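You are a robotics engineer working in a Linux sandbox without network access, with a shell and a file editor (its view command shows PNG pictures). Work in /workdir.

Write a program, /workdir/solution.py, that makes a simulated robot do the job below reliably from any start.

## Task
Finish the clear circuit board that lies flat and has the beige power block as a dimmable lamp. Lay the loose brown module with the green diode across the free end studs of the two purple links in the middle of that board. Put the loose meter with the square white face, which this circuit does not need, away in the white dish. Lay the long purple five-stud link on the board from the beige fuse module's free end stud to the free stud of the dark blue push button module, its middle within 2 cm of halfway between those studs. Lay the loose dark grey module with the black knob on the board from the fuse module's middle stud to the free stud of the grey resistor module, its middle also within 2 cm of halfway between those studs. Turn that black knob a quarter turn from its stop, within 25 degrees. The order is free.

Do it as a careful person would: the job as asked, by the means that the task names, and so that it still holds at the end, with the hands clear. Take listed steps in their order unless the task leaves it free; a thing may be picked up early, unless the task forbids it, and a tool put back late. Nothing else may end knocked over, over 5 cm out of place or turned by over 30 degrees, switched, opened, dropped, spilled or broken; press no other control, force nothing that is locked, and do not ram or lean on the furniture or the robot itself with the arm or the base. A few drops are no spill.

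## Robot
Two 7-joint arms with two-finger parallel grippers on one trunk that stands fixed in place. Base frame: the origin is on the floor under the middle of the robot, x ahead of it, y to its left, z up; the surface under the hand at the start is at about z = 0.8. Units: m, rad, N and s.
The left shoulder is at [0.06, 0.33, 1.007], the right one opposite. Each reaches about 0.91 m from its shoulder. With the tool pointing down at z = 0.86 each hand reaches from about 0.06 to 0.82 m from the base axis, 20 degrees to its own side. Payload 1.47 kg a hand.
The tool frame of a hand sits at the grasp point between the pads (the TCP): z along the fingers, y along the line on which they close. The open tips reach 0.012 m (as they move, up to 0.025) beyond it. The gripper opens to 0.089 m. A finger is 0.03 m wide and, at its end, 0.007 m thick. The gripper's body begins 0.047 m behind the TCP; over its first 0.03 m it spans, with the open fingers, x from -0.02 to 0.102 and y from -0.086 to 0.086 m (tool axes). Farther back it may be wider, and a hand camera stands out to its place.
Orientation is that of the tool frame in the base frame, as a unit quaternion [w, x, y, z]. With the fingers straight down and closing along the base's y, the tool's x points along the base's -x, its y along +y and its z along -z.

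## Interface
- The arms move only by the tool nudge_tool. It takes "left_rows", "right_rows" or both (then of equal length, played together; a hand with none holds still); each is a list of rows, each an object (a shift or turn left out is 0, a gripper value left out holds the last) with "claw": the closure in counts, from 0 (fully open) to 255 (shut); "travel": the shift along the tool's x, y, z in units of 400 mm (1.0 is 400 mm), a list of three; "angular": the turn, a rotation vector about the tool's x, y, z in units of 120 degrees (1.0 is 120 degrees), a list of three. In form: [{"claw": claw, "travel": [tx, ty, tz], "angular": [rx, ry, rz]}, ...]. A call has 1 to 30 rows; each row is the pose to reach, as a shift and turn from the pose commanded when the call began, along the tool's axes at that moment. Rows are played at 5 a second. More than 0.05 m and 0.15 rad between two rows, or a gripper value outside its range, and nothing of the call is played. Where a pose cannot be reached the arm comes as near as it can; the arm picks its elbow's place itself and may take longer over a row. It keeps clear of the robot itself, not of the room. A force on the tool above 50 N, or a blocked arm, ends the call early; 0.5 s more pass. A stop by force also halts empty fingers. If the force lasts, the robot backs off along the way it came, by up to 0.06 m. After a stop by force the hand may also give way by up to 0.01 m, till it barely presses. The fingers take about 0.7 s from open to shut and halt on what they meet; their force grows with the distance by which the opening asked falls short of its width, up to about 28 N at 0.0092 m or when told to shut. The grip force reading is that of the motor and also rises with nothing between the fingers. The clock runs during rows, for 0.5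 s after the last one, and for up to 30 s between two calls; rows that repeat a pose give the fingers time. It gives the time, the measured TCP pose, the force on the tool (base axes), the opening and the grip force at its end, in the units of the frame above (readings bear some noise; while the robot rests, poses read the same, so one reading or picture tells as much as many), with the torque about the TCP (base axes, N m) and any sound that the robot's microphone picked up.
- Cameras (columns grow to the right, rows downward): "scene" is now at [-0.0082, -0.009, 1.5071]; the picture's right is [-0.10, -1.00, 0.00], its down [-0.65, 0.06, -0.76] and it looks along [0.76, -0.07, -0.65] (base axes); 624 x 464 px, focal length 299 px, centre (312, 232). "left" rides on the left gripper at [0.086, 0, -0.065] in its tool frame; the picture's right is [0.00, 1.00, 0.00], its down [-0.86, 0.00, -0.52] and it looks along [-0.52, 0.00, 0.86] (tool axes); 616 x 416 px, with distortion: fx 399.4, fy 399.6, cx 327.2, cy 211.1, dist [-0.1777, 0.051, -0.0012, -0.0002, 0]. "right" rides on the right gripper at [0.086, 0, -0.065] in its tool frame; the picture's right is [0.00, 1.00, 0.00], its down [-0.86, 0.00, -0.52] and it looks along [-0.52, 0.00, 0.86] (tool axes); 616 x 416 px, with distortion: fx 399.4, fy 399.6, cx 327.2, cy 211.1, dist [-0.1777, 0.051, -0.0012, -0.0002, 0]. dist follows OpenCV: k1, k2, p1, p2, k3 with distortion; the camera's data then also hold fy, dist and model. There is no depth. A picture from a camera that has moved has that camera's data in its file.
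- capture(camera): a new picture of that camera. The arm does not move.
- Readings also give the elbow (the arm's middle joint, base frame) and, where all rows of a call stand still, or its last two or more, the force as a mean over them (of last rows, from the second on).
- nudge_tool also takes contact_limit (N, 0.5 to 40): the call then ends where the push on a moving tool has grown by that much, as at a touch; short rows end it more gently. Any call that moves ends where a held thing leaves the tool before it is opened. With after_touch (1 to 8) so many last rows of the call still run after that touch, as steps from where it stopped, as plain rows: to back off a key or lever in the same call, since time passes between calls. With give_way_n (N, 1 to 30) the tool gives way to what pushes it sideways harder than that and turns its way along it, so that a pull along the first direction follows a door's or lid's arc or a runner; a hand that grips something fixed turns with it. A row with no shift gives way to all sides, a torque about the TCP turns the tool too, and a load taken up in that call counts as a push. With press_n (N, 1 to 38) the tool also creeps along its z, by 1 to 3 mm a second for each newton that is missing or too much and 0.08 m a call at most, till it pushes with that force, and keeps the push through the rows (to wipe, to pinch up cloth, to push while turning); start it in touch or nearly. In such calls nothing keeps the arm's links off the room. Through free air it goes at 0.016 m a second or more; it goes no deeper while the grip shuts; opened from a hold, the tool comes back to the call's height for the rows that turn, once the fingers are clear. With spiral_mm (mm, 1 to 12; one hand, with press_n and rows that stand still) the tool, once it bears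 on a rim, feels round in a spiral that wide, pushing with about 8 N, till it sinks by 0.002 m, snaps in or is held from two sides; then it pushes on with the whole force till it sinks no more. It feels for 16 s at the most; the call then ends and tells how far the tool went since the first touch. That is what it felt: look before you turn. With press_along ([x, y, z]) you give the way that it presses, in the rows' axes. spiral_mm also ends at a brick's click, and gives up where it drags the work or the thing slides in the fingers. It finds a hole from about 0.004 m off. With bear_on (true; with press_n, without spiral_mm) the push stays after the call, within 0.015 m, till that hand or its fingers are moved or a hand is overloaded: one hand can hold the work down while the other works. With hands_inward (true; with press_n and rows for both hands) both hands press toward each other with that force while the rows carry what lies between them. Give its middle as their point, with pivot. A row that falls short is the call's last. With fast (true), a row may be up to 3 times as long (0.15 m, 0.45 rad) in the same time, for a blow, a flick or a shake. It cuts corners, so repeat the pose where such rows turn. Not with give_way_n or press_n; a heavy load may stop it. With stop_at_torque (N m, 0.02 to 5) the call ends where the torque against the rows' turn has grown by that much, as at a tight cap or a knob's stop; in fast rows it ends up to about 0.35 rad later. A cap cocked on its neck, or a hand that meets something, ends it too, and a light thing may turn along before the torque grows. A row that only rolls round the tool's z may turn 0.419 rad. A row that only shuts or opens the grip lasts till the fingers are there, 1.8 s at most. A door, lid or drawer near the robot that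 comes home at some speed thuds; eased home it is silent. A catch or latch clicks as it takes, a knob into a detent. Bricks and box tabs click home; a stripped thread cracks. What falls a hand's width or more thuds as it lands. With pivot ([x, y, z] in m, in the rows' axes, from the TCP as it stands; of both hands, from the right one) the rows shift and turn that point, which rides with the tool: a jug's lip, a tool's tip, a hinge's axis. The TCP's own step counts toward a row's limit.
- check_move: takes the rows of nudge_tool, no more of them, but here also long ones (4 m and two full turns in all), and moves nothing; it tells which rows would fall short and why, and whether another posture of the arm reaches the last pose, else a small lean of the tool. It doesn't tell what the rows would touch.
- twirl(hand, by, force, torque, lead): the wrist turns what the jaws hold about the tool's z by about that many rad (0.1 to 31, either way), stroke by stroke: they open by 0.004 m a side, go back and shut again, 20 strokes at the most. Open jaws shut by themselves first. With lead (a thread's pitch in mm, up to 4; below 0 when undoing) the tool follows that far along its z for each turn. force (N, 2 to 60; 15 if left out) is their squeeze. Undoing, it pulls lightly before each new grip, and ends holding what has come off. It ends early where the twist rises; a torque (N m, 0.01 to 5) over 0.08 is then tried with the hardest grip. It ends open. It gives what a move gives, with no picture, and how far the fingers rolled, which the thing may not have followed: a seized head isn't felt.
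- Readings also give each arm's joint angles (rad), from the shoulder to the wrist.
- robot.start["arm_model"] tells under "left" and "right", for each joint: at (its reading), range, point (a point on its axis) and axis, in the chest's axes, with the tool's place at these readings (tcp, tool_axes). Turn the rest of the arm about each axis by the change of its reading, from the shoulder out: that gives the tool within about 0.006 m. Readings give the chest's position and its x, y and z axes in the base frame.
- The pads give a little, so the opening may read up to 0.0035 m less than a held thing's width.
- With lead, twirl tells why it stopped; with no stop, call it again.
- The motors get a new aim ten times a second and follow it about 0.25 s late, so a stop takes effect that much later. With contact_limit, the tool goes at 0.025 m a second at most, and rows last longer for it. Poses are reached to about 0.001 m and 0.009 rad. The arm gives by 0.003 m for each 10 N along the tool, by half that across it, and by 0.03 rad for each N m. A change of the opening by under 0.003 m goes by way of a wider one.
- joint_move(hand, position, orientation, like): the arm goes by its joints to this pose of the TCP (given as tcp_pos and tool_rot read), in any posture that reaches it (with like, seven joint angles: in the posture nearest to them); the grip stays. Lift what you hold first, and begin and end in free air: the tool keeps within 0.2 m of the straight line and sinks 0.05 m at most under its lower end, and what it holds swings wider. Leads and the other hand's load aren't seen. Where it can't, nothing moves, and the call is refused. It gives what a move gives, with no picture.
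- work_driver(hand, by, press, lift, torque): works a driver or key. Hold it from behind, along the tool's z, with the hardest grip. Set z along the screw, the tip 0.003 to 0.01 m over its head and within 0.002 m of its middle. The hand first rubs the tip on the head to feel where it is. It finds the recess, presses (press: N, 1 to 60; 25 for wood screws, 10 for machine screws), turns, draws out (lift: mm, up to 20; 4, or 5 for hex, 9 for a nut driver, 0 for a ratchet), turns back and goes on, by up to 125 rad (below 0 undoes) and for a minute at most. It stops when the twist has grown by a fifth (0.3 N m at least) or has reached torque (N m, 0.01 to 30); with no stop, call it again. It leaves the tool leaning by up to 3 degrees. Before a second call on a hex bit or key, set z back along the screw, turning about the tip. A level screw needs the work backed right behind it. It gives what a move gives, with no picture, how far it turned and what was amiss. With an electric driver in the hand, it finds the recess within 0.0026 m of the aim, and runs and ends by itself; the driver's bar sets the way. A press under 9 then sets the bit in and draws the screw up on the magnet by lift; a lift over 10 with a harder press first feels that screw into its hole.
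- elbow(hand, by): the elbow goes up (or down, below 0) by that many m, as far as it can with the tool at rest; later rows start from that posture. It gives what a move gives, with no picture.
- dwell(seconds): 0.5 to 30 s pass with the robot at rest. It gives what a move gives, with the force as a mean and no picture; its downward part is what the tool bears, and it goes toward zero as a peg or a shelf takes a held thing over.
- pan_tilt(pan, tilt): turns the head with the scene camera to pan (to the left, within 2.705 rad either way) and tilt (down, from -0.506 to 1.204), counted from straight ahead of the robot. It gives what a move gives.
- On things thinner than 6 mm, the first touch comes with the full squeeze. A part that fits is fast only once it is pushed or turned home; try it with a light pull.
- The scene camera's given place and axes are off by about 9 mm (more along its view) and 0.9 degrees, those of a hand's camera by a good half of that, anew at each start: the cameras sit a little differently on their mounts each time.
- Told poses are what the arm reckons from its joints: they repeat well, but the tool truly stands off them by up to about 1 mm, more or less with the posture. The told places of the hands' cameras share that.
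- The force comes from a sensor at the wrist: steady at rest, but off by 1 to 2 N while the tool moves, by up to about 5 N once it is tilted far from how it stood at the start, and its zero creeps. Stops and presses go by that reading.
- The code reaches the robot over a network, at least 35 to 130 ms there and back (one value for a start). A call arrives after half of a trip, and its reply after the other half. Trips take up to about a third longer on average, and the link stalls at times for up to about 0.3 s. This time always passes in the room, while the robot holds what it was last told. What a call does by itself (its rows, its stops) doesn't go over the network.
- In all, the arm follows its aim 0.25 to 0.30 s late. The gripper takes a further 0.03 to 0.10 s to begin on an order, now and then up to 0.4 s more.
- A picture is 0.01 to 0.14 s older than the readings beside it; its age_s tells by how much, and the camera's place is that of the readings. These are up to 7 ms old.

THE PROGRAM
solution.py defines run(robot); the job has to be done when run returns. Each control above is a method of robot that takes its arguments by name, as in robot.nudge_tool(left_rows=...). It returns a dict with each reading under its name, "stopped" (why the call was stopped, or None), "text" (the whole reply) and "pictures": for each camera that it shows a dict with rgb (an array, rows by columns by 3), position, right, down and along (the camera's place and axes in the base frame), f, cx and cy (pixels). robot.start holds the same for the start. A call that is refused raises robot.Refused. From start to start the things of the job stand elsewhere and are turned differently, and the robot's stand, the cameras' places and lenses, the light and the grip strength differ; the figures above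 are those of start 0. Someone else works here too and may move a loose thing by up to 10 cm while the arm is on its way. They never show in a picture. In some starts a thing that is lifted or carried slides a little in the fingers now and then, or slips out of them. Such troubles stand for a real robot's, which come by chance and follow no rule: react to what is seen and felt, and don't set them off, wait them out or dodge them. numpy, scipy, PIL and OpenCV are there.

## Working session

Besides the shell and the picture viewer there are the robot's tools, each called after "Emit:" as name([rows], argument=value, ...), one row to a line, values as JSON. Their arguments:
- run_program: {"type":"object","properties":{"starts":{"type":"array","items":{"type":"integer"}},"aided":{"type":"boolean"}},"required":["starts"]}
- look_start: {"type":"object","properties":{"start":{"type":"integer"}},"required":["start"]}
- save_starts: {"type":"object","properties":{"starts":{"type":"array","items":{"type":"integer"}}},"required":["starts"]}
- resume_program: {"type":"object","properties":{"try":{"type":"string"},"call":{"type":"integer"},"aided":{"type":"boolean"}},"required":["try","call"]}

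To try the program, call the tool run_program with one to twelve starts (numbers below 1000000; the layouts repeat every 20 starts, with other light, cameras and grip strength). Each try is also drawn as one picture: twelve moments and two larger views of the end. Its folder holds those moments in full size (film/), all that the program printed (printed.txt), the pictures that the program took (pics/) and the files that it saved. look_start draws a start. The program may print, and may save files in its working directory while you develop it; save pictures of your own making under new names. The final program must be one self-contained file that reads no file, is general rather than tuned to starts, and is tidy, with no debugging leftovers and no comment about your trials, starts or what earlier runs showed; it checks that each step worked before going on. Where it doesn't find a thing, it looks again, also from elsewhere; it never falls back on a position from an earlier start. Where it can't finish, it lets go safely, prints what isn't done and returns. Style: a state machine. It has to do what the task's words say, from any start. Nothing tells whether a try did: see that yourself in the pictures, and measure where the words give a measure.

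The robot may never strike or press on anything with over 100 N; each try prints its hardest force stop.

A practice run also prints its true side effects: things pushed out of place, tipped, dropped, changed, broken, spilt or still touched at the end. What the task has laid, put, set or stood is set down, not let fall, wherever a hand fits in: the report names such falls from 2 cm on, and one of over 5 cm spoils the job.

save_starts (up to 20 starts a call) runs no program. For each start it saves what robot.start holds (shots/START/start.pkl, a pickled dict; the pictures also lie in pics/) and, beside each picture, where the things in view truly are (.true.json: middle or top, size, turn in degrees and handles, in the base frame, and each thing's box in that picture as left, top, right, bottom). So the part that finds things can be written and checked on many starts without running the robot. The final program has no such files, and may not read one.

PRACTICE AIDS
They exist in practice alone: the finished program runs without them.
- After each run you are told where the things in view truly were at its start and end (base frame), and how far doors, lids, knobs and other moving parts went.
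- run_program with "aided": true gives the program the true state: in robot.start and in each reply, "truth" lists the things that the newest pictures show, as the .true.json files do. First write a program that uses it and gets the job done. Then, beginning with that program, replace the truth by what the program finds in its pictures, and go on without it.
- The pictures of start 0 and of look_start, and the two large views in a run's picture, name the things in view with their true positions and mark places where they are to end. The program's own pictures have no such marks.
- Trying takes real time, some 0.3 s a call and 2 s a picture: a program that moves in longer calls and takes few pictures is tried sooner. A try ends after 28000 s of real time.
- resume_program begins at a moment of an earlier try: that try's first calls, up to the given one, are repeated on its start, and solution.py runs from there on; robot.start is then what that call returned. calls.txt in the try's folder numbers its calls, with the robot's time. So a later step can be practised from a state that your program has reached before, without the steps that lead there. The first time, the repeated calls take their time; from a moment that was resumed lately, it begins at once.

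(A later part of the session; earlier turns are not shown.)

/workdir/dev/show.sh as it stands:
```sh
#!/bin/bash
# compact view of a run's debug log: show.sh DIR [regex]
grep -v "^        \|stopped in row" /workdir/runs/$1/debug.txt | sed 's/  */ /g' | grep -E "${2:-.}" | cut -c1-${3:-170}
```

```bash
cd /workdir/dev && ./show.sh 015_start4 | head -120
```

```text
== start None call 0 t=0 cpu=1
== survey None call 2 t=7.1 cpu=1
 [19] calibrate left True [ 3.9 -2.3 1.4 -0.1 -0.2 0.3] [798. -50.6 800. 0.3 0. 0. ] ERR [ 0. 0.4 -0.5] yaw 0.3 tilt 0.0/0 
 [40] calibrate right True [-0.6 1.1 -2. -0.1 0.2 -0. ] [798.8 -51.2 800. -0. 0. 0. ] ERR [ 0.8 -0.2 -0.5] yaw -0.0 tilt 0.0/0 
== find dish call 40 t=64.8 cpu=19
 [46] locate dish True [ 470.6 -446.4 800. 3.2 0. 0. ] ERR [ 2.6 -2.4 0. ] yaw 0.2 tilt 0.0/0 home 
== find dimmer call 46 t=75.3 cpu=22
 [51] locate dimmer True [ 570.9 -110.3 800. 0. 0. 0. ] ERR [ 0.9 -0.3 0. ] yaw 0.0 tilt 0.0/0 0.0 home False knob 0.0
== find link call 51 t=82.4 cpu=25
 [55] locate link True [ 798.5 -249.7 800. 90. 0. 0. ] ERR [ 0.5 -0.7 0. ] yaw 0.0 tilt 0.0/0 home False 
== find meter call 55 t=90.1 cpu=28
 [57] locate meter True [ 841.5 -204.9 800. 90. 0. 0. ] ERR [-0.5 -0.9 0.5] yaw 0.0 tilt 0.0/0 home False 
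== find diode call 57 t=93.6 cpu=30
 [63] locate diode True [700.4 148.5 800. -0.1 0. 0. ] ERR [ 0.4 -1.5 0.5] yaw -0.1 tilt 0.0/0 home False 
== plan dimmer call 63 t=102.5 cpu=33
 pick left [ 0. 0. 41. 0. 0. 0.] 0.03 knob
== approach dimmer call 63 t=102.5 cpu=33
 [81] locate dimmer True [ 569.9 -110.2 800. 0.3 0. 0. ] ERR [-0.1 -0.2 0. ] yaw 0.3 tilt 0.0/0 0.0 home False knob 0.0
== turn_knob dimmer call 81 t=123.5 cpu=34
!! TURN_KNOB: the fingers shut to 0.000 m on the dimmer
== recover dimmer call 86 t=131.7 cpu=34
== find dimmer call 87 t=133.4 cpu=34
 [90] locate dimmer False
 [93] locate dimmer True [ 558.1 -196.1 800. 10.9 0. 0. ] ERR [ 0.1 -0.1 0. ] yaw -0.1 tilt 0.0/0 -0.0 home False knob 0.0
== plan dimmer call 93 t=139.5 cpu=37
 pick right [ 0. 0. 41. 0. 0. 0.] 0.03 knob
== approach dimmer call 93 t=139.5 cpu=37
 [108] locate dimmer True [ 559. -196.3 800. 10.5 0. 0. ] ERR [ 1. -0.3 0. ] yaw -0.5 tilt 0.0/0 -0.0 home False knob 0.0
== turn_knob dimmer call 108 t=159.5 cpu=38
 pinched 0.014 tool err [-0.1 -0.5 -0.3 0.2 0.1 0.2] [-0.5 -0.2 0.1]
 [116] locate dimmer True [ 559.4 -195.1 800. 9.7 0. 0. ] ERR [1.4 0.9 0. ] yaw -0.3 tilt 0.0/0 88.8 home False knob 89.99999999999997
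== plan dimmer call 116 t=175.0 cpu=39
 pick right [ 0. 0. 26.1 0. 0. 0. ] 0.035 
== approach dimmer call 116 t=175.0 cpu=39
 [120] locate dimmer True [ 558.8 -196.4 800. 9.5 0. 0. ] ERR [ 0.8 -0.4 0. ] yaw -0.5 tilt 0.0/0 88.8 home False knob 89.99999999999997
== grasp dimmer call 120 t=180.5 cpu=40
 felt table at 0.7995 [0.1 0. 0.2]
 pinched 0.0208 tool err [-0.2 -0.2 0.4 0. 0. 0. ] [-0.1 -0.2 -0.1]
 [128] held dimmer vs plan [ 0. -0.1 1.2 -0.5 0.9 -0.1] w 0.0208 ERR [ 0.5 -0.8 0.7] yaw 0.1 tilt 0.9/0 88.8 off 
== carry dimmer call 128 t=192.5 cpu=41
== align dimmer call 133 t=199.7 cpu=41
 [134] held dimmer vs plan [ 0.5 -0.2 1.2 -0.4 0.8 -0.2] w 0.0208 ERR [ 1.1 0.5 -0.3] yaw -0.0 tilt 0.3/1 88.8 off [ 0.7 0.3 36.7 -0. -0.1 -0.2]
 [134] follow board True sup 0.84 [799.3 -51.1 800. -0.1 0. 0. ] ERR [ 1.3 -0.1 -0.5] yaw -0.1 tilt 0.0/0 
 [136] held dimmer vs plan [ 0.4 -0.2 1.5 -0.4 0.7 -0.2] w 0.0208 ERR [ 1.9 0.7 -1.2] yaw -0.1 tilt 0.2/0 88.8 off [ 0.3 -0.6 7.8 -0. 0.2 0.2]
 [136] follow board True sup 0.82 [799.5 -50.6 800. -0.1 0. 0. ] ERR [ 1.5 0.4 -0.5] yaw -0.1 tilt 0.0/0 
== set_down dimmer call 136 t=202.6 cpu=42
 lowered: part z 0.8126 off [ 0.1 -0.1 3.6 -0. -0.2 0.2] [-0.3 -0.2 0.3]
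== find dimmer call 139 t=209.6 cpu=42
 [143] locate dimmer True [700.7 -79.2 813. -0.3 0. 0. ] ERR [ 0.7 -0.2 0. ] yaw -0.3 tilt 0.0/8 88.8 home True knob 90.0
== plan link call 143 t=215.8 cpu=43
 pick right [-34. 3.7 29.9 178.6 -9.9 8.1] 0.021 
== approach link call 143 t=215.8 cpu=44
 [148] locate link True [ 798.2 -249.1 800. 90. 0. 0. ] ERR [ 0.2 -0.1 0. ] yaw 0.0 tilt 0.0/0 home False 
== grasp link call 148 t=223.5 cpu=45
 felt table at 0.7974 [-0.3 -0.2 0. ]
 pinched 0.0144 tool err [-0.9 0.5 2.9 -0. -0.1 -0. ] [-0.1 -0.3 -0.4]
 [156] held link vs plan [ 1.6 0.4 0.9 -0.3 -0.6 -0.1] w 0.0144 ERR [ 0.9 1.9 -2.4] yaw -0.1 tilt 0.7/1 off [-96.6 168.4 25.6 -90.1 -0.7 -0. ]
== carry link call 156 t=235.9 cpu=46
== align link call 159 t=240.4 cpu=46
 [160] held link vs plan [ 1.7 0.2 1.6 -0.3 -1.2 -0.1] w 0.0144 ERR [-1.1 -0.1 -2.3] yaw -0.2 tilt 0.6/1 off [-0.4 -1.5 37.7 -0.2 -0.5 -0.3]
 [160] follow board True sup 0.82 [798.8 -51.4 800. -0.1 0. 0. ] ERR [ 0.8 -0.4 -0.5] yaw -0.1 tilt 0.0/0 
 [162] held link vs plan [ 1.4 0.2 1.6 -0.2 -1.2 -0.2] w 0.0144 ERR [-1. 0. -1.] yaw 0.0 tilt 0.1/2 off [-0.2 0.6 8. 0.1 -0.1 -0. ]
 [162] follow board True sup 0.81 [799. -51.6 800. -0.1 0. 0. ] ERR [ 1. -0.6 -0.5] yaw -0.1 tilt 0.0/0 
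== set_down link call 162 t=243.3 cpu=47
 lowered: part z 0.8108 off [ 0.5 0.4 1.8 0.1 -0.1 -0. ] [-0.2 -0.2 0.5]
== find link call 165 t=250.5 cpu=47
 [169] locate link True [ 729.9 -108. 813. -0.1 0. 0. ] ERR [0.9 0. 0. ] yaw -0.1 tilt 0.0/0 home True 
== plan meter call 169 t=254.3 cpu=49
 pick right [ 0. 0.9 39. 90. 30. 0. ] 0.051 
== approach meter call 169 t=254.3 cpu=49
 [174] locate meter True [ 841.5 -204.5 800. 90.3 0. 0. ] ERR [-0.5 -0.5 0.5] yaw 0.3 tilt 0.0/0 home False 
== grasp meter call 174 t=263.8 cpu=50
 pinched 0.0368 tool err [ 0.3 -0.5 0.4 0.2 0.2 0.1] [-0.1 -0.6 0. ]
 [180] held meter vs plan [ 0.1 -0.5 0.2 0.1 0.3 -1.5] w 0.0368 ERR [-0.9 -0.2 0.4] yaw 0.2 tilt 1.3/0 off [-112.4 96.6 27.9 -89.7 0.3 -1.3]
== carry meter call 180 t=272.1 cpu=51
== align meter call 186 t=283.5 cpu=51
 [187] held meter vs plan [ 0.2 -0.8 -0.1 0. 0.2 -2.1] w 0.0368 ERR [1.8 0.7 2.2] yaw 0.1 tilt 0.4/2 off [ 0.2 0.1 39.2 -0.1 0.1 -0.4]
 [187] follow dish True sup 0.54 [ 471.1 -445.4 800. 3.3 0. 0. ] ERR [ 3.1 -1.4 0. ] yaw 0.3 tilt 0.0/0 
 [189] held meter vs plan [ 0.2 -0.9 0.2 -0.1 0.2 -2.2] w 0.0368 ERR [1.7 0.2 2.1] yaw 0.3 tilt 0.3/2 off [ 0.6 -0.4 8.1 -0. -0.3 -0.1]
 [189] follow dish True sup 0.63 [ 472.3 -446.5 800. 3.3 0. 0. ] ERR [ 4.3 -2.5 0. ] yaw 0.3 tilt 0.0/0 
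== set_down meter call 189 t=286.6 cpu=52
 lowered: part z 0.8069 off [-0.5 0.3 7.4 -0.1 -0.2 -0.1] [ 0.2 -0.4 0.4]
== find meter call 193 t=293.7 cpu=52
 [196] locate meter True [ 472. -446.4 806. 2.8 0.1 -1.4] ERR [2. 0.9 2.5] yaw -0.2 tilt 1.4/0 home True 
== plan diode call 196 t=296.8 cpu=53
 pick left [ -1.8 0. 30.4 0. -30. 0. ] 0.035 
== approach diode call 196 t=296.8 cpu=54
 [210] locate diode True [699.1 149.7 800. 0.3 0. 0. ] ERR [-0.9 -0.3 0.5] yaw 0.3 tilt 0.0/0 home False 
== grasp diode call 210 t=312.9 cpu=54
 felt table at 0.8003 [ 0.1 -0.5 0.9]
 pinched 0.0208 tool err [-0.4 0.1 -0.8 -0.1 0. -0.3] [-0.2 -0.5 0.2]
 [218] held diode vs plan [ 0.9 -0. -1.1 -0.1 0.2 -0.1] w 0.0208 ERR [-1.2 -0. -0.5] yaw 0.2 tilt 0.5/0 off [261.9 582.1 35.5 -3.1 0.2 -0.4]
== carry diode call 218 t=324.6 cpu=55
== align diode call 223 t=331.9 cpu=55
 [224] held diode vs plan [ 0.8 -0. -1.7 -0.1 0.4 -0.1] w 0.0208 ERR [-1.1 0.5 -1.1] yaw -0.1 tilt 0.5/0 off [-0.1 0. 29.4 -0. 0.5 -0.2]
 [224] follow board True sup 0.82 [798. -50.5 800. 0.2 0. 0. ] ERR [ 0. 0.5 -0.5] yaw 0.2 tilt 0.0/0 
 [226] held diode vs plan [ 0.8 0. -2.1 -0.1 0.6 -0.2] w 0.0208 ERR [-0.5 -0.2 -1.7] yaw -0.1 tilt 0.3/1 off [ 0.4 0.5 7.8 -0.3 0.1 0.2]
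 [226] follow board True sup 0.80 [797.7 -50.9 800. 0.2 0. 0. ] ERR [-0.3 0.1 -0.5] yaw 0.2 tilt 0.0/0 
 [228] held diode vs plan [ 0.7 0. -2.1 -0.1 0.6 -0.2] w 0.0208 ERR [-0.7 0.4 -1.5] yaw 0.4 tilt 0.4/0 off [-0.4 -0.6 8. 0.3 0.2 -0.3]
 [228] follow board True sup 0.81 [797.7 -51.1 800. 0.2 0. 0. ] ERR [-0.3 -0.1 -0.5] yaw 0.2 tilt 0.0/0 
== set_down diode call 228 t=337.3 cpu=58
 lowered: part z 0.8189 off [ 0.5 0.3 2.9 0.1 -0.3 0.2] [ 0. -0.4 0.8]
== find diode call 231 t=344.5 cpu=58
 [234] locate diode True [756.4 -50.4 820. 0.6 0. 0. ] ERR [-0.6 0.6 -0.5] yaw 0.6 tilt 0.0/0 home True 
== find dimmer call 234 t=347.7 cpu=60
 [236] locate dimmer True [699.7 -79.5 811.7 0.2 1.2 -8.3] ERR [-0.2 0.3 -1.3] yaw 0.2 tilt 8.3/6 88.8 home True knob 90.0
== find link call 236 t=351.2 cpu=62
 [238] locate link True [ 728.7 -107.3 813. 0.2 0. 0. ] ERR [-0.3 0.7 0. ] yaw 0.2 tilt 0.0/0 home True 
== find meter call 238 t=354.3 cpu=64
 [252] locate meter True [ 472. -446.5 806. 2.9 0. -1.4] ERR [2. 0.8 2.5] yaw -0.1 tilt 1.4/0 home True 
== finish meter call 252 t=371.5 cpu=66
!! All parts are in place and the knob is set.
calls 257 t 378.1 cpu 66
```

Emit:
run_program(starts=[2,3,5,8,9,10], aided=true)

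```text
start 2: the program ran to its end; ended at 315 s after 196 calls; force stops 0; side effects: none; picture: runs/016_start2/film.png
truly, at the start (base frame, m): green diode module middle [0.562, 0.118, 0.805], turned -115.0 degrees; middle diode gap top [0.606, -0.051, 0.818], turned -90.0 degrees; meter module middle [0.692, -0.204, 0.809], turned -90.0 degrees; weighing dish top [0.301, -0.134, 0.802], turned -115.0 degrees; five-stud link middle [0.63, -0.226, 0.805], turned -90.0 degrees; flat circuit board middle [0.648, -0.051, 0.804], turned -90.0 degrees; speed control module middle [0.42, -0.11, 0.806], turned 0.0 degrees; speed knob middle [0.42, -0.11, 0.821], turned to 0.0 degrees (shut 0.0, open 180.0); reed switch module middle [0.551, 0.722, 0.817], turned -90.0 degrees; three-stud link middle [0.607, 0.722, 0.816], turned -90.0 degrees; weighing dish middle [0.301, -0.134, 0.807], turned -115.0 degrees; battery block middle [0.579, 0.764, 0.816], turned -90.0 degrees; three-stud link middle [0.579, 0.806, 0.816], turned 0.0 degrees; fan middle [0.635, 0.806, 0.84], turned to -0.0 degrees (shut 0.0, open 360.0); fuse module middle [0.522, -0.079, 0.809], turned -90.0 degrees; fan motor module middle [0.635, 0.806, 0.819], turned 180.0 degrees
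truly, at the end (base frame, m): green diode module middle [0.607, -0.051, 0.826], turned 0.0 degrees; middle diode gap top [0.606, -0.051, 0.818], turned -90.0 degrees; meter module middle [0.301, -0.135, 0.813], turned 65.0 degrees; weighing dish top [0.301, -0.134, 0.802], turned -115.0 degrees; five-stud link middle [0.579, -0.107, 0.818], turned 180.0 degrees; flat circuit board middle [0.648, -0.051, 0.804], turned -90.0 degrees; speed control module middle [0.551, -0.079, 0.819], turned 0.0 degrees; speed knob middle [0.551, -0.078, 0.834], turned to 89.2 degrees (shut 0.0, open 180.0); weighing dish middle [0.301, -0.134, 0.807], turned -115.0 degrees
truly, parts that move: speed knob turns from 0 (shut) to 180 (open) degrees: 0 at the start, 0 to 89.2 on the way, 89.2 at the end; fan turns from 0 (shut) to 360 (open) degrees: -0 at the start, -0 to -0 on the way, -0 at the end; slide switch slides from 0 (shut) to 6 (open) mm: 0 at the start, 0 to 0 on the way, 0 at the end; push button slides from 0 (shut) to 2 (open) mm: -0 at the start, -0 to -0 on the way, -0 at the end; supply switch turns from -12 (shut) to 12 (open) degrees: -12 at the start, -12 to -12 on the way, -12 at the end; meter needle turns from 0 (shut) to 95 (open) degrees: 0 at the start, 0 to 0.1 on the way, 0 at the end
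All parts are in place and the knob is set.

start 3: the program ran to its end; ended at 322 s after 204 calls; force stops 0; side effects: none; picture: runs/016_start3/film.png
truly, at the start (base frame, m): green diode module middle [0.613, 0.164, 0.805], turned 4.0 degrees; middle diode gap top [0.656, -0.051, 0.818], turned -90.0 degrees; meter module middle [0.742, -0.204, 0.809], turned -90.0 degrees; weighing dish top [0.359, -0.166, 0.802], turned -94.0 degrees; five-stud link middle [0.672, -0.24, 0.805], turned -90.0 degrees; flat circuit board middle [0.698, -0.051, 0.804], turned -90.0 degrees; speed control module middle [0.47, -0.11, 0.806], turned 0.0 degrees; speed knob middle [0.47, -0.11, 0.821], turned to 0.0 degrees (shut 0.0, open 180.0); weighing dish middle [0.359, -0.166, 0.807], turned -94.0 degrees; fuse module middle [0.572, -0.079, 0.809], turned -90.0 degrees; power plug middle [0.607, 0.03, 0.839], turned -90.0 degrees; slide switch middle [0.572, -0.02, 0.825], slid to 0.0 (shut 0.0, open 0.006); slide switch module middle [0.572, -0.023, 0.816], turned -90.0 degrees; power block middle [0.601, 0.019, 0.817], turned -90.0 degrees; clear spacer middle [0.628, -0.051, 0.809], turned -90.0 degrees; resistor module middle [0.656, -0.079, 0.81], turned 180.0 degrees
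truly, at the end (base frame, m): green diode module middle [0.657, -0.051, 0.826], turned 0.0 degrees; middle diode gap top [0.656, -0.051, 0.818], turned -90.0 degrees; meter module middle [0.359, -0.166, 0.813], turned -94.0 degrees; weighing dish top [0.359, -0.166, 0.802], turned -94.0 degrees; five-stud link middle [0.629, -0.108, 0.818], turned -180.0 degrees; flat circuit board middle [0.698, -0.051, 0.804], turned -90.0 degrees; speed control module middle [0.6, -0.079, 0.819], turned -180.0 degrees; speed knob middle [0.6, -0.078, 0.834], turned to 89.5 degrees (shut 0.0, open 180.0); weighing dish middle [0.359, -0.166, 0.807], turned -94.0 degrees
truly, parts that move: speed knob turns from 0 (shut) to 180 (open) degrees: 0 at the start, 0 to 89.7 on the way, 89.5 at the end; slide switch slides from 0 (shut) to 6 (open) mm: 0 at the start, 0 to 0 on the way, 0 at the end; push button slides from 0 (shut) to 2 (open) mm: -0 at the start, -0 to -0 on the way, -0 at the end; meter needle turns from 0 (shut) to 95 (open) degrees: 0 at the start, 0 to 0 on the way, 0 at the end
All parts are in place and the knob is set.

start 5: the program ran to its end; ended at 360 s after 232 calls; force stops 0; side effects: none; picture: runs/016_start5/film.png
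truly, at the start (base frame, m): green diode module middle [0.563, 0.169, 0.805], turned 31.0 degrees; middle diode gap top [0.606, -0.001, 0.818], turned -90.0 degrees; meter module middle [0.692, -0.154, 0.809], turned -90.0 degrees; weighing dish top [0.42, -0.36, 0.802], turned 34.0 degrees; five-stud link middle [0.614, -0.203, 0.805], turned -90.0 degrees; flat circuit board middle [0.648, -0.001, 0.804], turned -90.0 degrees; speed control module middle [0.42, -0.06, 0.806], turned 0.0 degrees; speed knob middle [0.42, -0.06, 0.821], turned to 0.0 degrees (shut 0.0, open 180.0); power plug middle [0.557, 0.08, 0.839], turned -90.0 degrees; slide switch middle [0.523, 0.03, 0.825], slid to 0.0 (shut 0.0, open 0.006); slide switch module middle [0.523, 0.027, 0.816], turned -90.0 degrees; power block middle [0.551, 0.069, 0.817], turned -90.0 degrees; fuse module middle [0.522, -0.029, 0.809], turned -90.0 degrees; three-stud link middle [0.579, 0.027, 0.816], turned -90.0 degrees; weighing dish middle [0.42, -0.36, 0.807], turned 34.0 degrees; two-stud link middle [0.593, 0.027, 0.809], turned 0.0 degrees
truly, at the end (base frame, m): green diode module middle [0.607, -0.001, 0.826], turned 0.0 degrees; middle diode gap top [0.606, -0.001, 0.818], turned -90.0 degrees; meter module middle [0.42, -0.36, 0.813], turned -146.0 degrees; weighing dish top [0.42, -0.36, 0.802], turned 34.0 degrees; five-stud link middle [0.578, -0.057, 0.818], turned 0.0 degrees; flat circuit board middle [0.648, -0.001, 0.804], turned -90.0 degrees; speed control module middle [0.551, -0.029, 0.819], turned 180.0 degrees; speed knob middle [0.551, -0.031, 0.834], turned to 89.1 degrees (shut 0.0, open 180.0); weighing dish middle [0.42, -0.36, 0.807], turned 34.0 degrees
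truly, parts that move: speed knob turns from 0 (shut) to 180 (open) degrees: 0 at the start, 0 to 89.1 on the way, 89.1 at the end; slide switch slides from 0 (shut) to 6 (open) mm: 0 at the start, 0 to 0 on the way, 0 at the end; push button slides from 0 (shut) to 2 (open) mm: -0 at the start, -0 to -0 on the way, -0 at the end; meter needle turns from 0 (shut) to 95 (open) degrees: 0 at the start, 0 to 0.1 on the way, 0 at the end
TURN_KNOB: the fingers shut to 0.000 m on the dimmer
GRASP: the link slipped out of the fingers
FIND: stopped (right hand): the held thing left the tool; the commanded pose is now the measured one
All parts are in place and the knob is set.

start 8: the program ran to its end; ended at 314 s after 198 calls; force stops 0; side effects: none; picture: runs/016_start8/film.png
truly, at the start (base frame, m): green diode module middle [0.564, 0.167, 0.805], turned 92.0 degrees; middle diode gap top [0.606, -0.051, 0.818], turned -90.0 degrees; meter module middle [0.692, -0.204, 0.809], turned -90.0 degrees; weighing dish top [0.354, -0.264, 0.802], turned -85.0 degrees; five-stud link middle [0.63, -0.27, 0.805], turned -90.0 degrees; flat circuit board middle [0.648, -0.051, 0.804], turned -90.0 degrees; speed control module middle [0.42, -0.11, 0.806], turned 0.0 degrees; speed knob middle [0.42, -0.11, 0.821], turned to 0.0 degrees (shut 0.0, open 180.0); power plug middle [0.556, 0.03, 0.839], turned -90.0 degrees; slide switch middle [0.522, -0.02, 0.825], slid to 0.0 (shut 0.0, open 0.006); slide switch module middle [0.522, -0.023, 0.816], turned -90.0 degrees; power block middle [0.55, 0.019, 0.817], turned -90.0 degrees; three-stud link middle [0.578, -0.023, 0.816], turned -90.0 degrees; weighing dish middle [0.354, -0.264, 0.807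], turned -85.0 degrees; two-stud link middle [0.592, -0.023, 0.809], turned 0.0 degrees; fuse module middle [0.522, -0.079, 0.809], turned -90.0 degrees
truly, at the end (base frame, m): green diode module middle [0.607, -0.051, 0.826], turned 0.0 degrees; middle diode gap top [0.607, -0.051, 0.818], turned -90.0 degrees; meter module middle [0.354, -0.264, 0.813], turned 95.0 degrees; weighing dish top [0.354, -0.264, 0.802], turned -85.0 degrees; five-stud link middle [0.579, -0.107, 0.818], turned 180.0 degrees; flat circuit board middle [0.649, -0.051, 0.804], turned -90.0 degrees; speed control module middle [0.551, -0.079, 0.819], turned 0.0 degrees; speed knob middle [0.551, -0.079, 0.834], turned to 89.6 degrees (shut 0.0, open 180.0); weighing dish middle [0.354, -0.264, 0.807], turned -85.0 degrees
truly, parts that move: speed knob turns from 0 (shut) to 180 (open) degrees: 0 at the start, 0 to 89.6 on the way, 89.6 at the end; slide switch slides from 0 (shut) to 6 (open) mm: 0 at the start, 0 to 0 on the way, 0 at the end; push button slides from 0 (shut) to 2 (open) mm: -0 at the start, -0 to -0 on the way, -0 at the end; meter needle turns from 0 (shut) to 95 (open) degrees: 0 at the start, 0 to 0.1 on the way, 0.1 at the end
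All parts are in place and the knob is set.

start 9: the program ran to its end; ended at 323 s after 204 calls; force stops 0; side effects: none; picture: runs/016_start9/film.png
truly, at the start (base frame, m): green diode module middle [0.6, 0.2, 0.805], turned 0.0 degrees; middle diode gap top [0.656, -0.001, 0.818], turned -90.0 degrees; meter module middle [0.742, -0.154, 0.809], turned -90.0 degrees; weighing dish top [0.474, -0.275, 0.802], turned 60.0 degrees; five-stud link middle [0.661, -0.179, 0.805], turned -90.0 degrees; flat circuit board middle [0.698, -0.001, 0.804], turned -90.0 degrees; speed control module middle [0.47, -0.06, 0.806], turned 0.0 degrees; speed knob middle [0.47, -0.06, 0.821], turned to 0.0 degrees (shut 0.0, open 180.0); power plug middle [0.607, 0.08, 0.839], turned -90.0 degrees; slide switch middle [0.573, 0.03, 0.825], slid to 0.0 (shut 0.0, open 0.006); slide switch module middle [0.573, 0.027, 0.816], turned -90.0 degrees; power block middle [0.601, 0.069, 0.817], turned -90.0 degrees; weighing dish middle [0.474, -0.275, 0.807], turned 60.0 degrees; fuse module middle [0.572, -0.029, 0.809], turned -90.0 degrees; three-stud link middle [0.629, 0.027, 0.816], turned -90.0 degrees; supply switch middle [0.306, 0.066, 0.705], turned to -12.0 degrees (shut -12.0, open 12.0)
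truly, at the end (base frame, m): green diode module middle [0.657, -0.001, 0.825], turned 0.0 degrees; middle diode gap top [0.656, -0.001, 0.818], turned -90.0 degrees; meter module middle [0.474, -0.274, 0.813], turned 60.0 degrees; weighing dish top [0.474, -0.275, 0.802], turned 60.0 degrees; five-stud link middle [0.628, -0.057, 0.818], turned 0.0 degrees; flat circuit board middle [0.698, -0.001, 0.804], turned -90.0 degrees; speed control module middle [0.6, -0.029, 0.819], turned 0.0 degrees; speed knob middle [0.6, -0.028, 0.834], turned to 88.0 degrees (shut 0.0, open 180.0); weighing dish middle [0.474, -0.275, 0.807], turned 60.0 degrees
truly, parts that move: speed knob turns from 0 (shut) to 180 (open) degrees: 0 at the start, 0 to 88 on the way, 88 at the end; slide switch slides from 0 (shut) to 6 (open) mm: 0 at the start, 0 to 0 on the way, 0 at the end; supply switch turns from -12 (shut) to 12 (open) degrees: -12 at the start, -12 to -12 on the way, -12 at the end; push button slides from 0 (shut) to 2 (open) mm: -0 at the start, -0 to -0 on the way, -0 at the end; meter needle turns from 0 (shut) to 95 (open) degrees: 0 at the start, 0 to 0 on the way, 0 at the end
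All parts are in place and the knob is set.

start 10: the program ran to its end; ended at 345 s after 214 calls; force stops 0; side effects: none; picture: runs/016_start10/film.png
truly, at the start (base frame, m): green diode module middle [0.533, 0.139, 0.805], turned -147.0 degrees; middle diode gap top [0.606, -0.051, 0.818], turned -90.0 degrees; meter module middle [0.692, -0.204, 0.809], turned -90.0 degrees; weighing dish top [0.303, -0.184, 0.802], turned 13.0 degrees; five-stud link middle [0.612, -0.283, 0.805], turned -90.0 degrees; flat circuit board middle [0.648, -0.051, 0.804], turned -90.0 degrees; speed control module middle [0.42, -0.11, 0.806], turned 0.0 degrees; speed knob middle [0.42, -0.11, 0.821], turned to 0.0 degrees (shut 0.0, open 180.0); slide switch middle [0.522, -0.02, 0.825], slid to 0.0 (shut 0.0, open 0.006); power plug middle [0.557, 0.03, 0.839], turned -90.0 degrees; slide switch module middle [0.522, -0.023, 0.816], turned -90.0 degrees; power block middle [0.551, 0.019, 0.817], turned -90.0 degrees; fuse module middle [0.522, -0.079, 0.809], turned -90.0 degrees; three-stud link middle [0.578, -0.023, 0.816], turned -90.0 degrees; weighing dish middle [0.303, -0.184, 0.807], turned 13.0 degrees; clear spacer middle [0.578, -0.051, 0.809], turned -90.0 degrees
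truly, at the end (base frame, m): green diode module middle [0.607, -0.051, 0.826], turned 0.0 degrees; middle diode gap top [0.606, -0.051, 0.818], turned -90.0 degrees; meter module middle [0.304, -0.183, 0.813], turned 14.0 degrees; weighing dish top [0.303, -0.184, 0.802], turned 13.0 degrees; five-stud link middle [0.579, -0.107, 0.818], turned 180.0 degrees; flat circuit board middle [0.648, -0.051, 0.804], turned -90.0 degrees; speed control module middle [0.55, -0.079, 0.819], turned 180.0 degrees; speed knob middle [0.55, -0.079, 0.834], turned to 89.2 degrees (shut 0.0, open 180.0); meter needle middle [0.3, -0.189, 0.821], turned to 0.0 degrees (shut 0.0, open 95.0); weighing dish middle [0.303, -0.184, 0.807], turned 13.0 degrees
truly, parts that move: speed knob turns from 0 (shut) to 180 (open) degrees: 0 at the start, 0 to 89.4 on the way, 89.2 at the end; slide switch slides from 0 (shut) to 6 (open) mm: 0 at the start, 0 to 0 on the way, 0 at the end; push button slides from 0 (shut) to 2 (open) mm: -0 at the start, -0 to -0 on the way, -0 at the end; supply switch turns from -12 (shut) to 12 (open) degrees: -12 at the start, -12 to -12 on the way, -12 at the end; meter needle turns from 0 (shut) to 95 (open) degrees: 0 at the start, 0 to 0.1 on the way, 0 at the end
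GRASP: the link slipped out of the fingers
All parts are in place and the knob is set.
```

```bash
cd /workdir/dev && ./show.sh 016_start5 | sed -n '17,85p'; echo; ./show.sh 016_start10 | grep -A16 -m1 "== grasp link"
```

```text
== approach dimmer call 56 t=101.4 cpu=42
 [61] locate dimmer True [419.5 -59.8 800. -0.4 0. 0. ] ERR [-0.5 0.2 0. ] yaw -0.4 tilt 0.0/0 0.0 home False knob 0.0
== turn_knob dimmer call 61 t=107.8 cpu=43
!! TURN_KNOB: the fingers shut to 0.000 m on the dimmer
== recover dimmer call 66 t=116.3 cpu=43
== find dimmer call 67 t=118.1 cpu=43
 [70] locate dimmer True [454.5 6.9 800. 4. 0. 0. ] ERR [-0.5 0.9 0. ] yaw 0.0 tilt 0.0/0 0.0 home False knob 0.0
== plan dimmer call 70 t=121.0 cpu=45
 pick right [ 0. 0. 41. 0. 0. 0.] 0.03 knob
== approach dimmer call 70 t=121.0 cpu=45
 [74] locate dimmer True [453.9 7.1 800. 3.7 0. 0. ] ERR [-1.1 1.1 0. ] yaw -0.3 tilt 0.0/0 0.0 home False knob 0.0
== turn_knob dimmer call 74 t=126.2 cpu=46
 pinched 0.0144 tool err [-0.5 0.2 -0.5 -0.1 -0. -0.2] [-0.1 -0.3 -0.1]
 [82] locate dimmer True [454.2 6.6 800. 2.7 0. 0. ] ERR [-0.8 0.6 0. ] yaw -0.3 tilt 0.0/0 89.1 home False knob 89.99999999999997
== plan dimmer call 82 t=142.4 cpu=47
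 pick right [ 0. 0. 26.1 0. 0. 0. ] 0.035 
== approach dimmer call 82 t=142.4 cpu=47
 [86] locate dimmer True [454.3 6.6 800. 2.7 0. 0. ] ERR [-0.7 0.6 0. ] yaw -0.3 tilt 0.0/0 89.1 home False knob 86.99999999999996
== grasp dimmer call 86 t=147.7 cpu=48
 felt table at 0.8002 [-0.3 -0.3 0.4]
 pinched 0.0212 tool err [ 0.3 -0.4 -0.8 -0.1 -0. -0.1] [-0.1 -0.2 -0.1]
 [94] held dimmer vs plan [ 0.5 0.4 -0.3 -0.5 -0.2 -0. ] w 0.0212 ERR [-0.2 0.3 1.1] yaw -0.7 tilt 0.3/4 89.1 off 
== carry dimmer call 94 t=160.1 cpu=49
== align dimmer call 97 t=166.7 cpu=49
 [98] held dimmer vs plan [ 0.4 0.4 -0.3 -0.4 -0.2 -0.1] w 0.0212 ERR [-1.4 -0.3 0.8] yaw -0.4 tilt 0.1/4 89.1 off [ 1. -0.1 36.8 -0. -0. -0.1]
 [98] follow board True sup 0.85 [648. -1.5 800. -0.5 0. 0. ] ERR [-0. -0.5 -0.5] yaw -0.5 tilt 0.0/0 
 [100] held dimmer vs plan [ 0.5 0.3 -0.4 -0.4 -0.4 -0. ] w 0.0212 ERR [-2.1 -0.2 0.8] yaw -0.5 tilt 0.2/4 89.1 off [-0.1 -0.5 7.8 -0. -0.2 -0.1]
 [100] follow board True sup 0.79 [648. -1.3 800. -0.4 0. 0. ] ERR [ 0. -0.3 -0.5] yaw -0.4 tilt 0.0/0 
== set_down dimmer call 100 t=169.7 cpu=50
 lowered: part z 0.8142 off [-0.4 0. 5.2 -0.1 -0.3 -0.1] [-0.1 -0.1 0.2]
== find dimmer call 103 t=176.4 cpu=50
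 [107] locate dimmer True [550.6 -28.7 813. -0.4 0. 0. ] ERR [-0.4 0.3 0. ] yaw -0.4 tilt 0.0/8 89.1 home True knob 90.0
== plan link call 107 t=182.4 cpu=52
 pick right [-34. 0. 28.5 0. 10. 0. ] 0.028 
== approach link call 107 t=182.4 cpu=52
 [112] locate link True [ 613.4 -202.9 800. 89.6 0. 0. ] ERR [-0.6 0.1 0. ] yaw -0.4 tilt 0.0/0 home False 
== grasp link call 112 t=189.4 cpu=53
 felt table at 0.8004 [-0.1 -0.5 0.5]
 pinched 0.014 tool err [ 0.4 0.2 -0.1 -0. 0. 0. ] [-0.2 -0.3 0. ]
!! GRASP: the link slipped out of the fingers
== recover link call 119 t=201.8 cpu=53
== find link call 119 t=201.8 cpu=53
 [120] joint_move stopped: stopped (right hand): the held thing left the tool; the commanded pose is now the measured one
!! FIND: stopped (right hand): the held thing left the tool; the commanded pose is now the measured one
== recover link call 120 t=202.8 cpu=53
== find link call 120 t=202.8 cpu=53
 [123] locate link True [ 649.8 -212.2 800. 83. 0. 0. ] ERR [-0.2 -0.2 0. ] yaw 0.0 tilt 0.0/0 home False 
== plan link call 123 t=206.7 cpu=55
 pick right [-34. 0. 28.5 0. 10. 0. ] 0.028 
== approach link call 123 t=206.7 cpu=55
 [127] locate link True [ 649.5 -212.1 800. 82.9 0. 0. ] ERR [-0.5 -0.1 0. ] yaw -0.1 tilt 0.0/0 home False 
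== grasp link call 127 t=212.2 cpu=56
 felt table at 0.8003 [ 0. -0.3 0.4]
 pinched 0.014 tool err [-0.2 -0.1 -0.5 0. 0. -0. ] [-0.1 -0.3 -0.1]
 [135] held link vs plan [-0.2 -0. -1.2 -0.2 0.2 -0.1] w 0.014 ERR [-0.8 -0.4 -0.4] yaw -0.3 tilt 0.3/0 off [-100.8 183.1 26.6 -96.8 0.3 -0.2]
== carry link call 135 t=224.5 cpu=56
== align link call 138 t=229.3 cpu=57
 [139] held link vs plan [-0.5 -0.2 -1.5 -0.2 0.5 -0.1] w 0.014 ERR [-0.1 0.2 -1.3] yaw -0.4 tilt 0.6/0 off [-0.4 -1. 36.7 -0. 0.6 0.1]
 [139] follow board True sup 0.70 [648. -0.7 800. -0.4 0. 0. ] ERR [ 0. 0.3 -0.5] yaw -0.4 tilt 0.0/0 
 [141] held link vs plan [-0.6 -0.2 -1.7 -0.2 0.6 -0.2] w 0.014 ERR [-0.1 0.5 -1.4] yaw -0.6 tilt 0.2/0 off [-0.3 1.3 7.6 -0.2 0.2 -0.1]
 [141] follow board True sup 0.63 [648.1 -1. 800. -0.4 0. 0. ] ERR [ 0.1 -0. -0.5] yaw -0.4 tilt 0.0/0 
 [143] held link vs plan [-0.7 -0.2 -1.3 -0.2 0.8 -0.2] w 0.014 ERR [-0.2 0.5 -1. ] yaw -0.1 tilt 0.2/1 off [-0. -0.1 8. 0.3 -0.2 -0.1]
 [143] follow board True sup 0.63 [648.1 -0.7 800. -0.3 0. 0. ] ERR [ 0.1 0.3 -0.5] yaw -0.3 tilt 0.0/0 
== set_down link call 143 t=234.4 cpu=59
 lowered: part z 0.8124 off [ 0.6 -0.6 3.4 0.2 -0.3 -0.1] [-0.3 -0.2 0.5]
== find link call 146 t=242.0 cpu=59
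 [150] locate link True [576.2 -56.9 811.3 -0.7 0.9 -3.4] ERR [-1.7 0.4 -1.7] yaw -0.7 tilt 3.5/0 home True 
== plan meter call 150 t=248.2 cpu=61
 pick right [-6.2 0. 32.8 0. 10. 0. ] 0.043 

== grasp link call 102 t=177.2 cpu=49
 felt table at 0.8007 [0.4 0.3 0.2]
 pinched 0.014 tool err [ 0.1 0.1 -0.3 -0.1 0. 0. ] [0.2 0.2 0.2]
!! GRASP: the link slipped out of the fingers
== recover link call 109 t=189.5 cpu=49
== find link call 109 t=189.5 cpu=49
 [113] locate link True [ 612.7 -281.9 800. 89.6 0. 0. ] ERR [1.7 1.1 0. ] yaw -0.4 tilt 0.0/0 home False 
== plan link call 113 t=194.7 cpu=50
 pick right [28. 0. 26.3 0. 0. 0. ] 0.028 
== approach link call 113 t=194.7 cpu=50
 [117] locate link True [ 612. -281.9 800. 89.6 0. 0. ] ERR [1. 1.1 0. ] yaw -0.4 tilt 0.0/0 home False 
== grasp link call 117 t=200.9 cpu=51
 felt table at 0.8007 [0. 0.5 0.5]
 pinched 0.014 tool err [-0.3 0.1 -0.3 -0. -0. 0.2] [ 0.4 0.6 -0.1]
 [125] held link vs plan [-0.7 0.5 -1. -0. -0.1 -0.1] w 0.014 ERR [ 0.8 0.5 -0.7] yaw -0.3 tilt 0.2/0 off [-61.2 203.4 26.3 -90.1 -0.1 0.1]
== carry link call 125 t=213.0 cpu=52
== align link call 127 t=217.6 cpu=52
```

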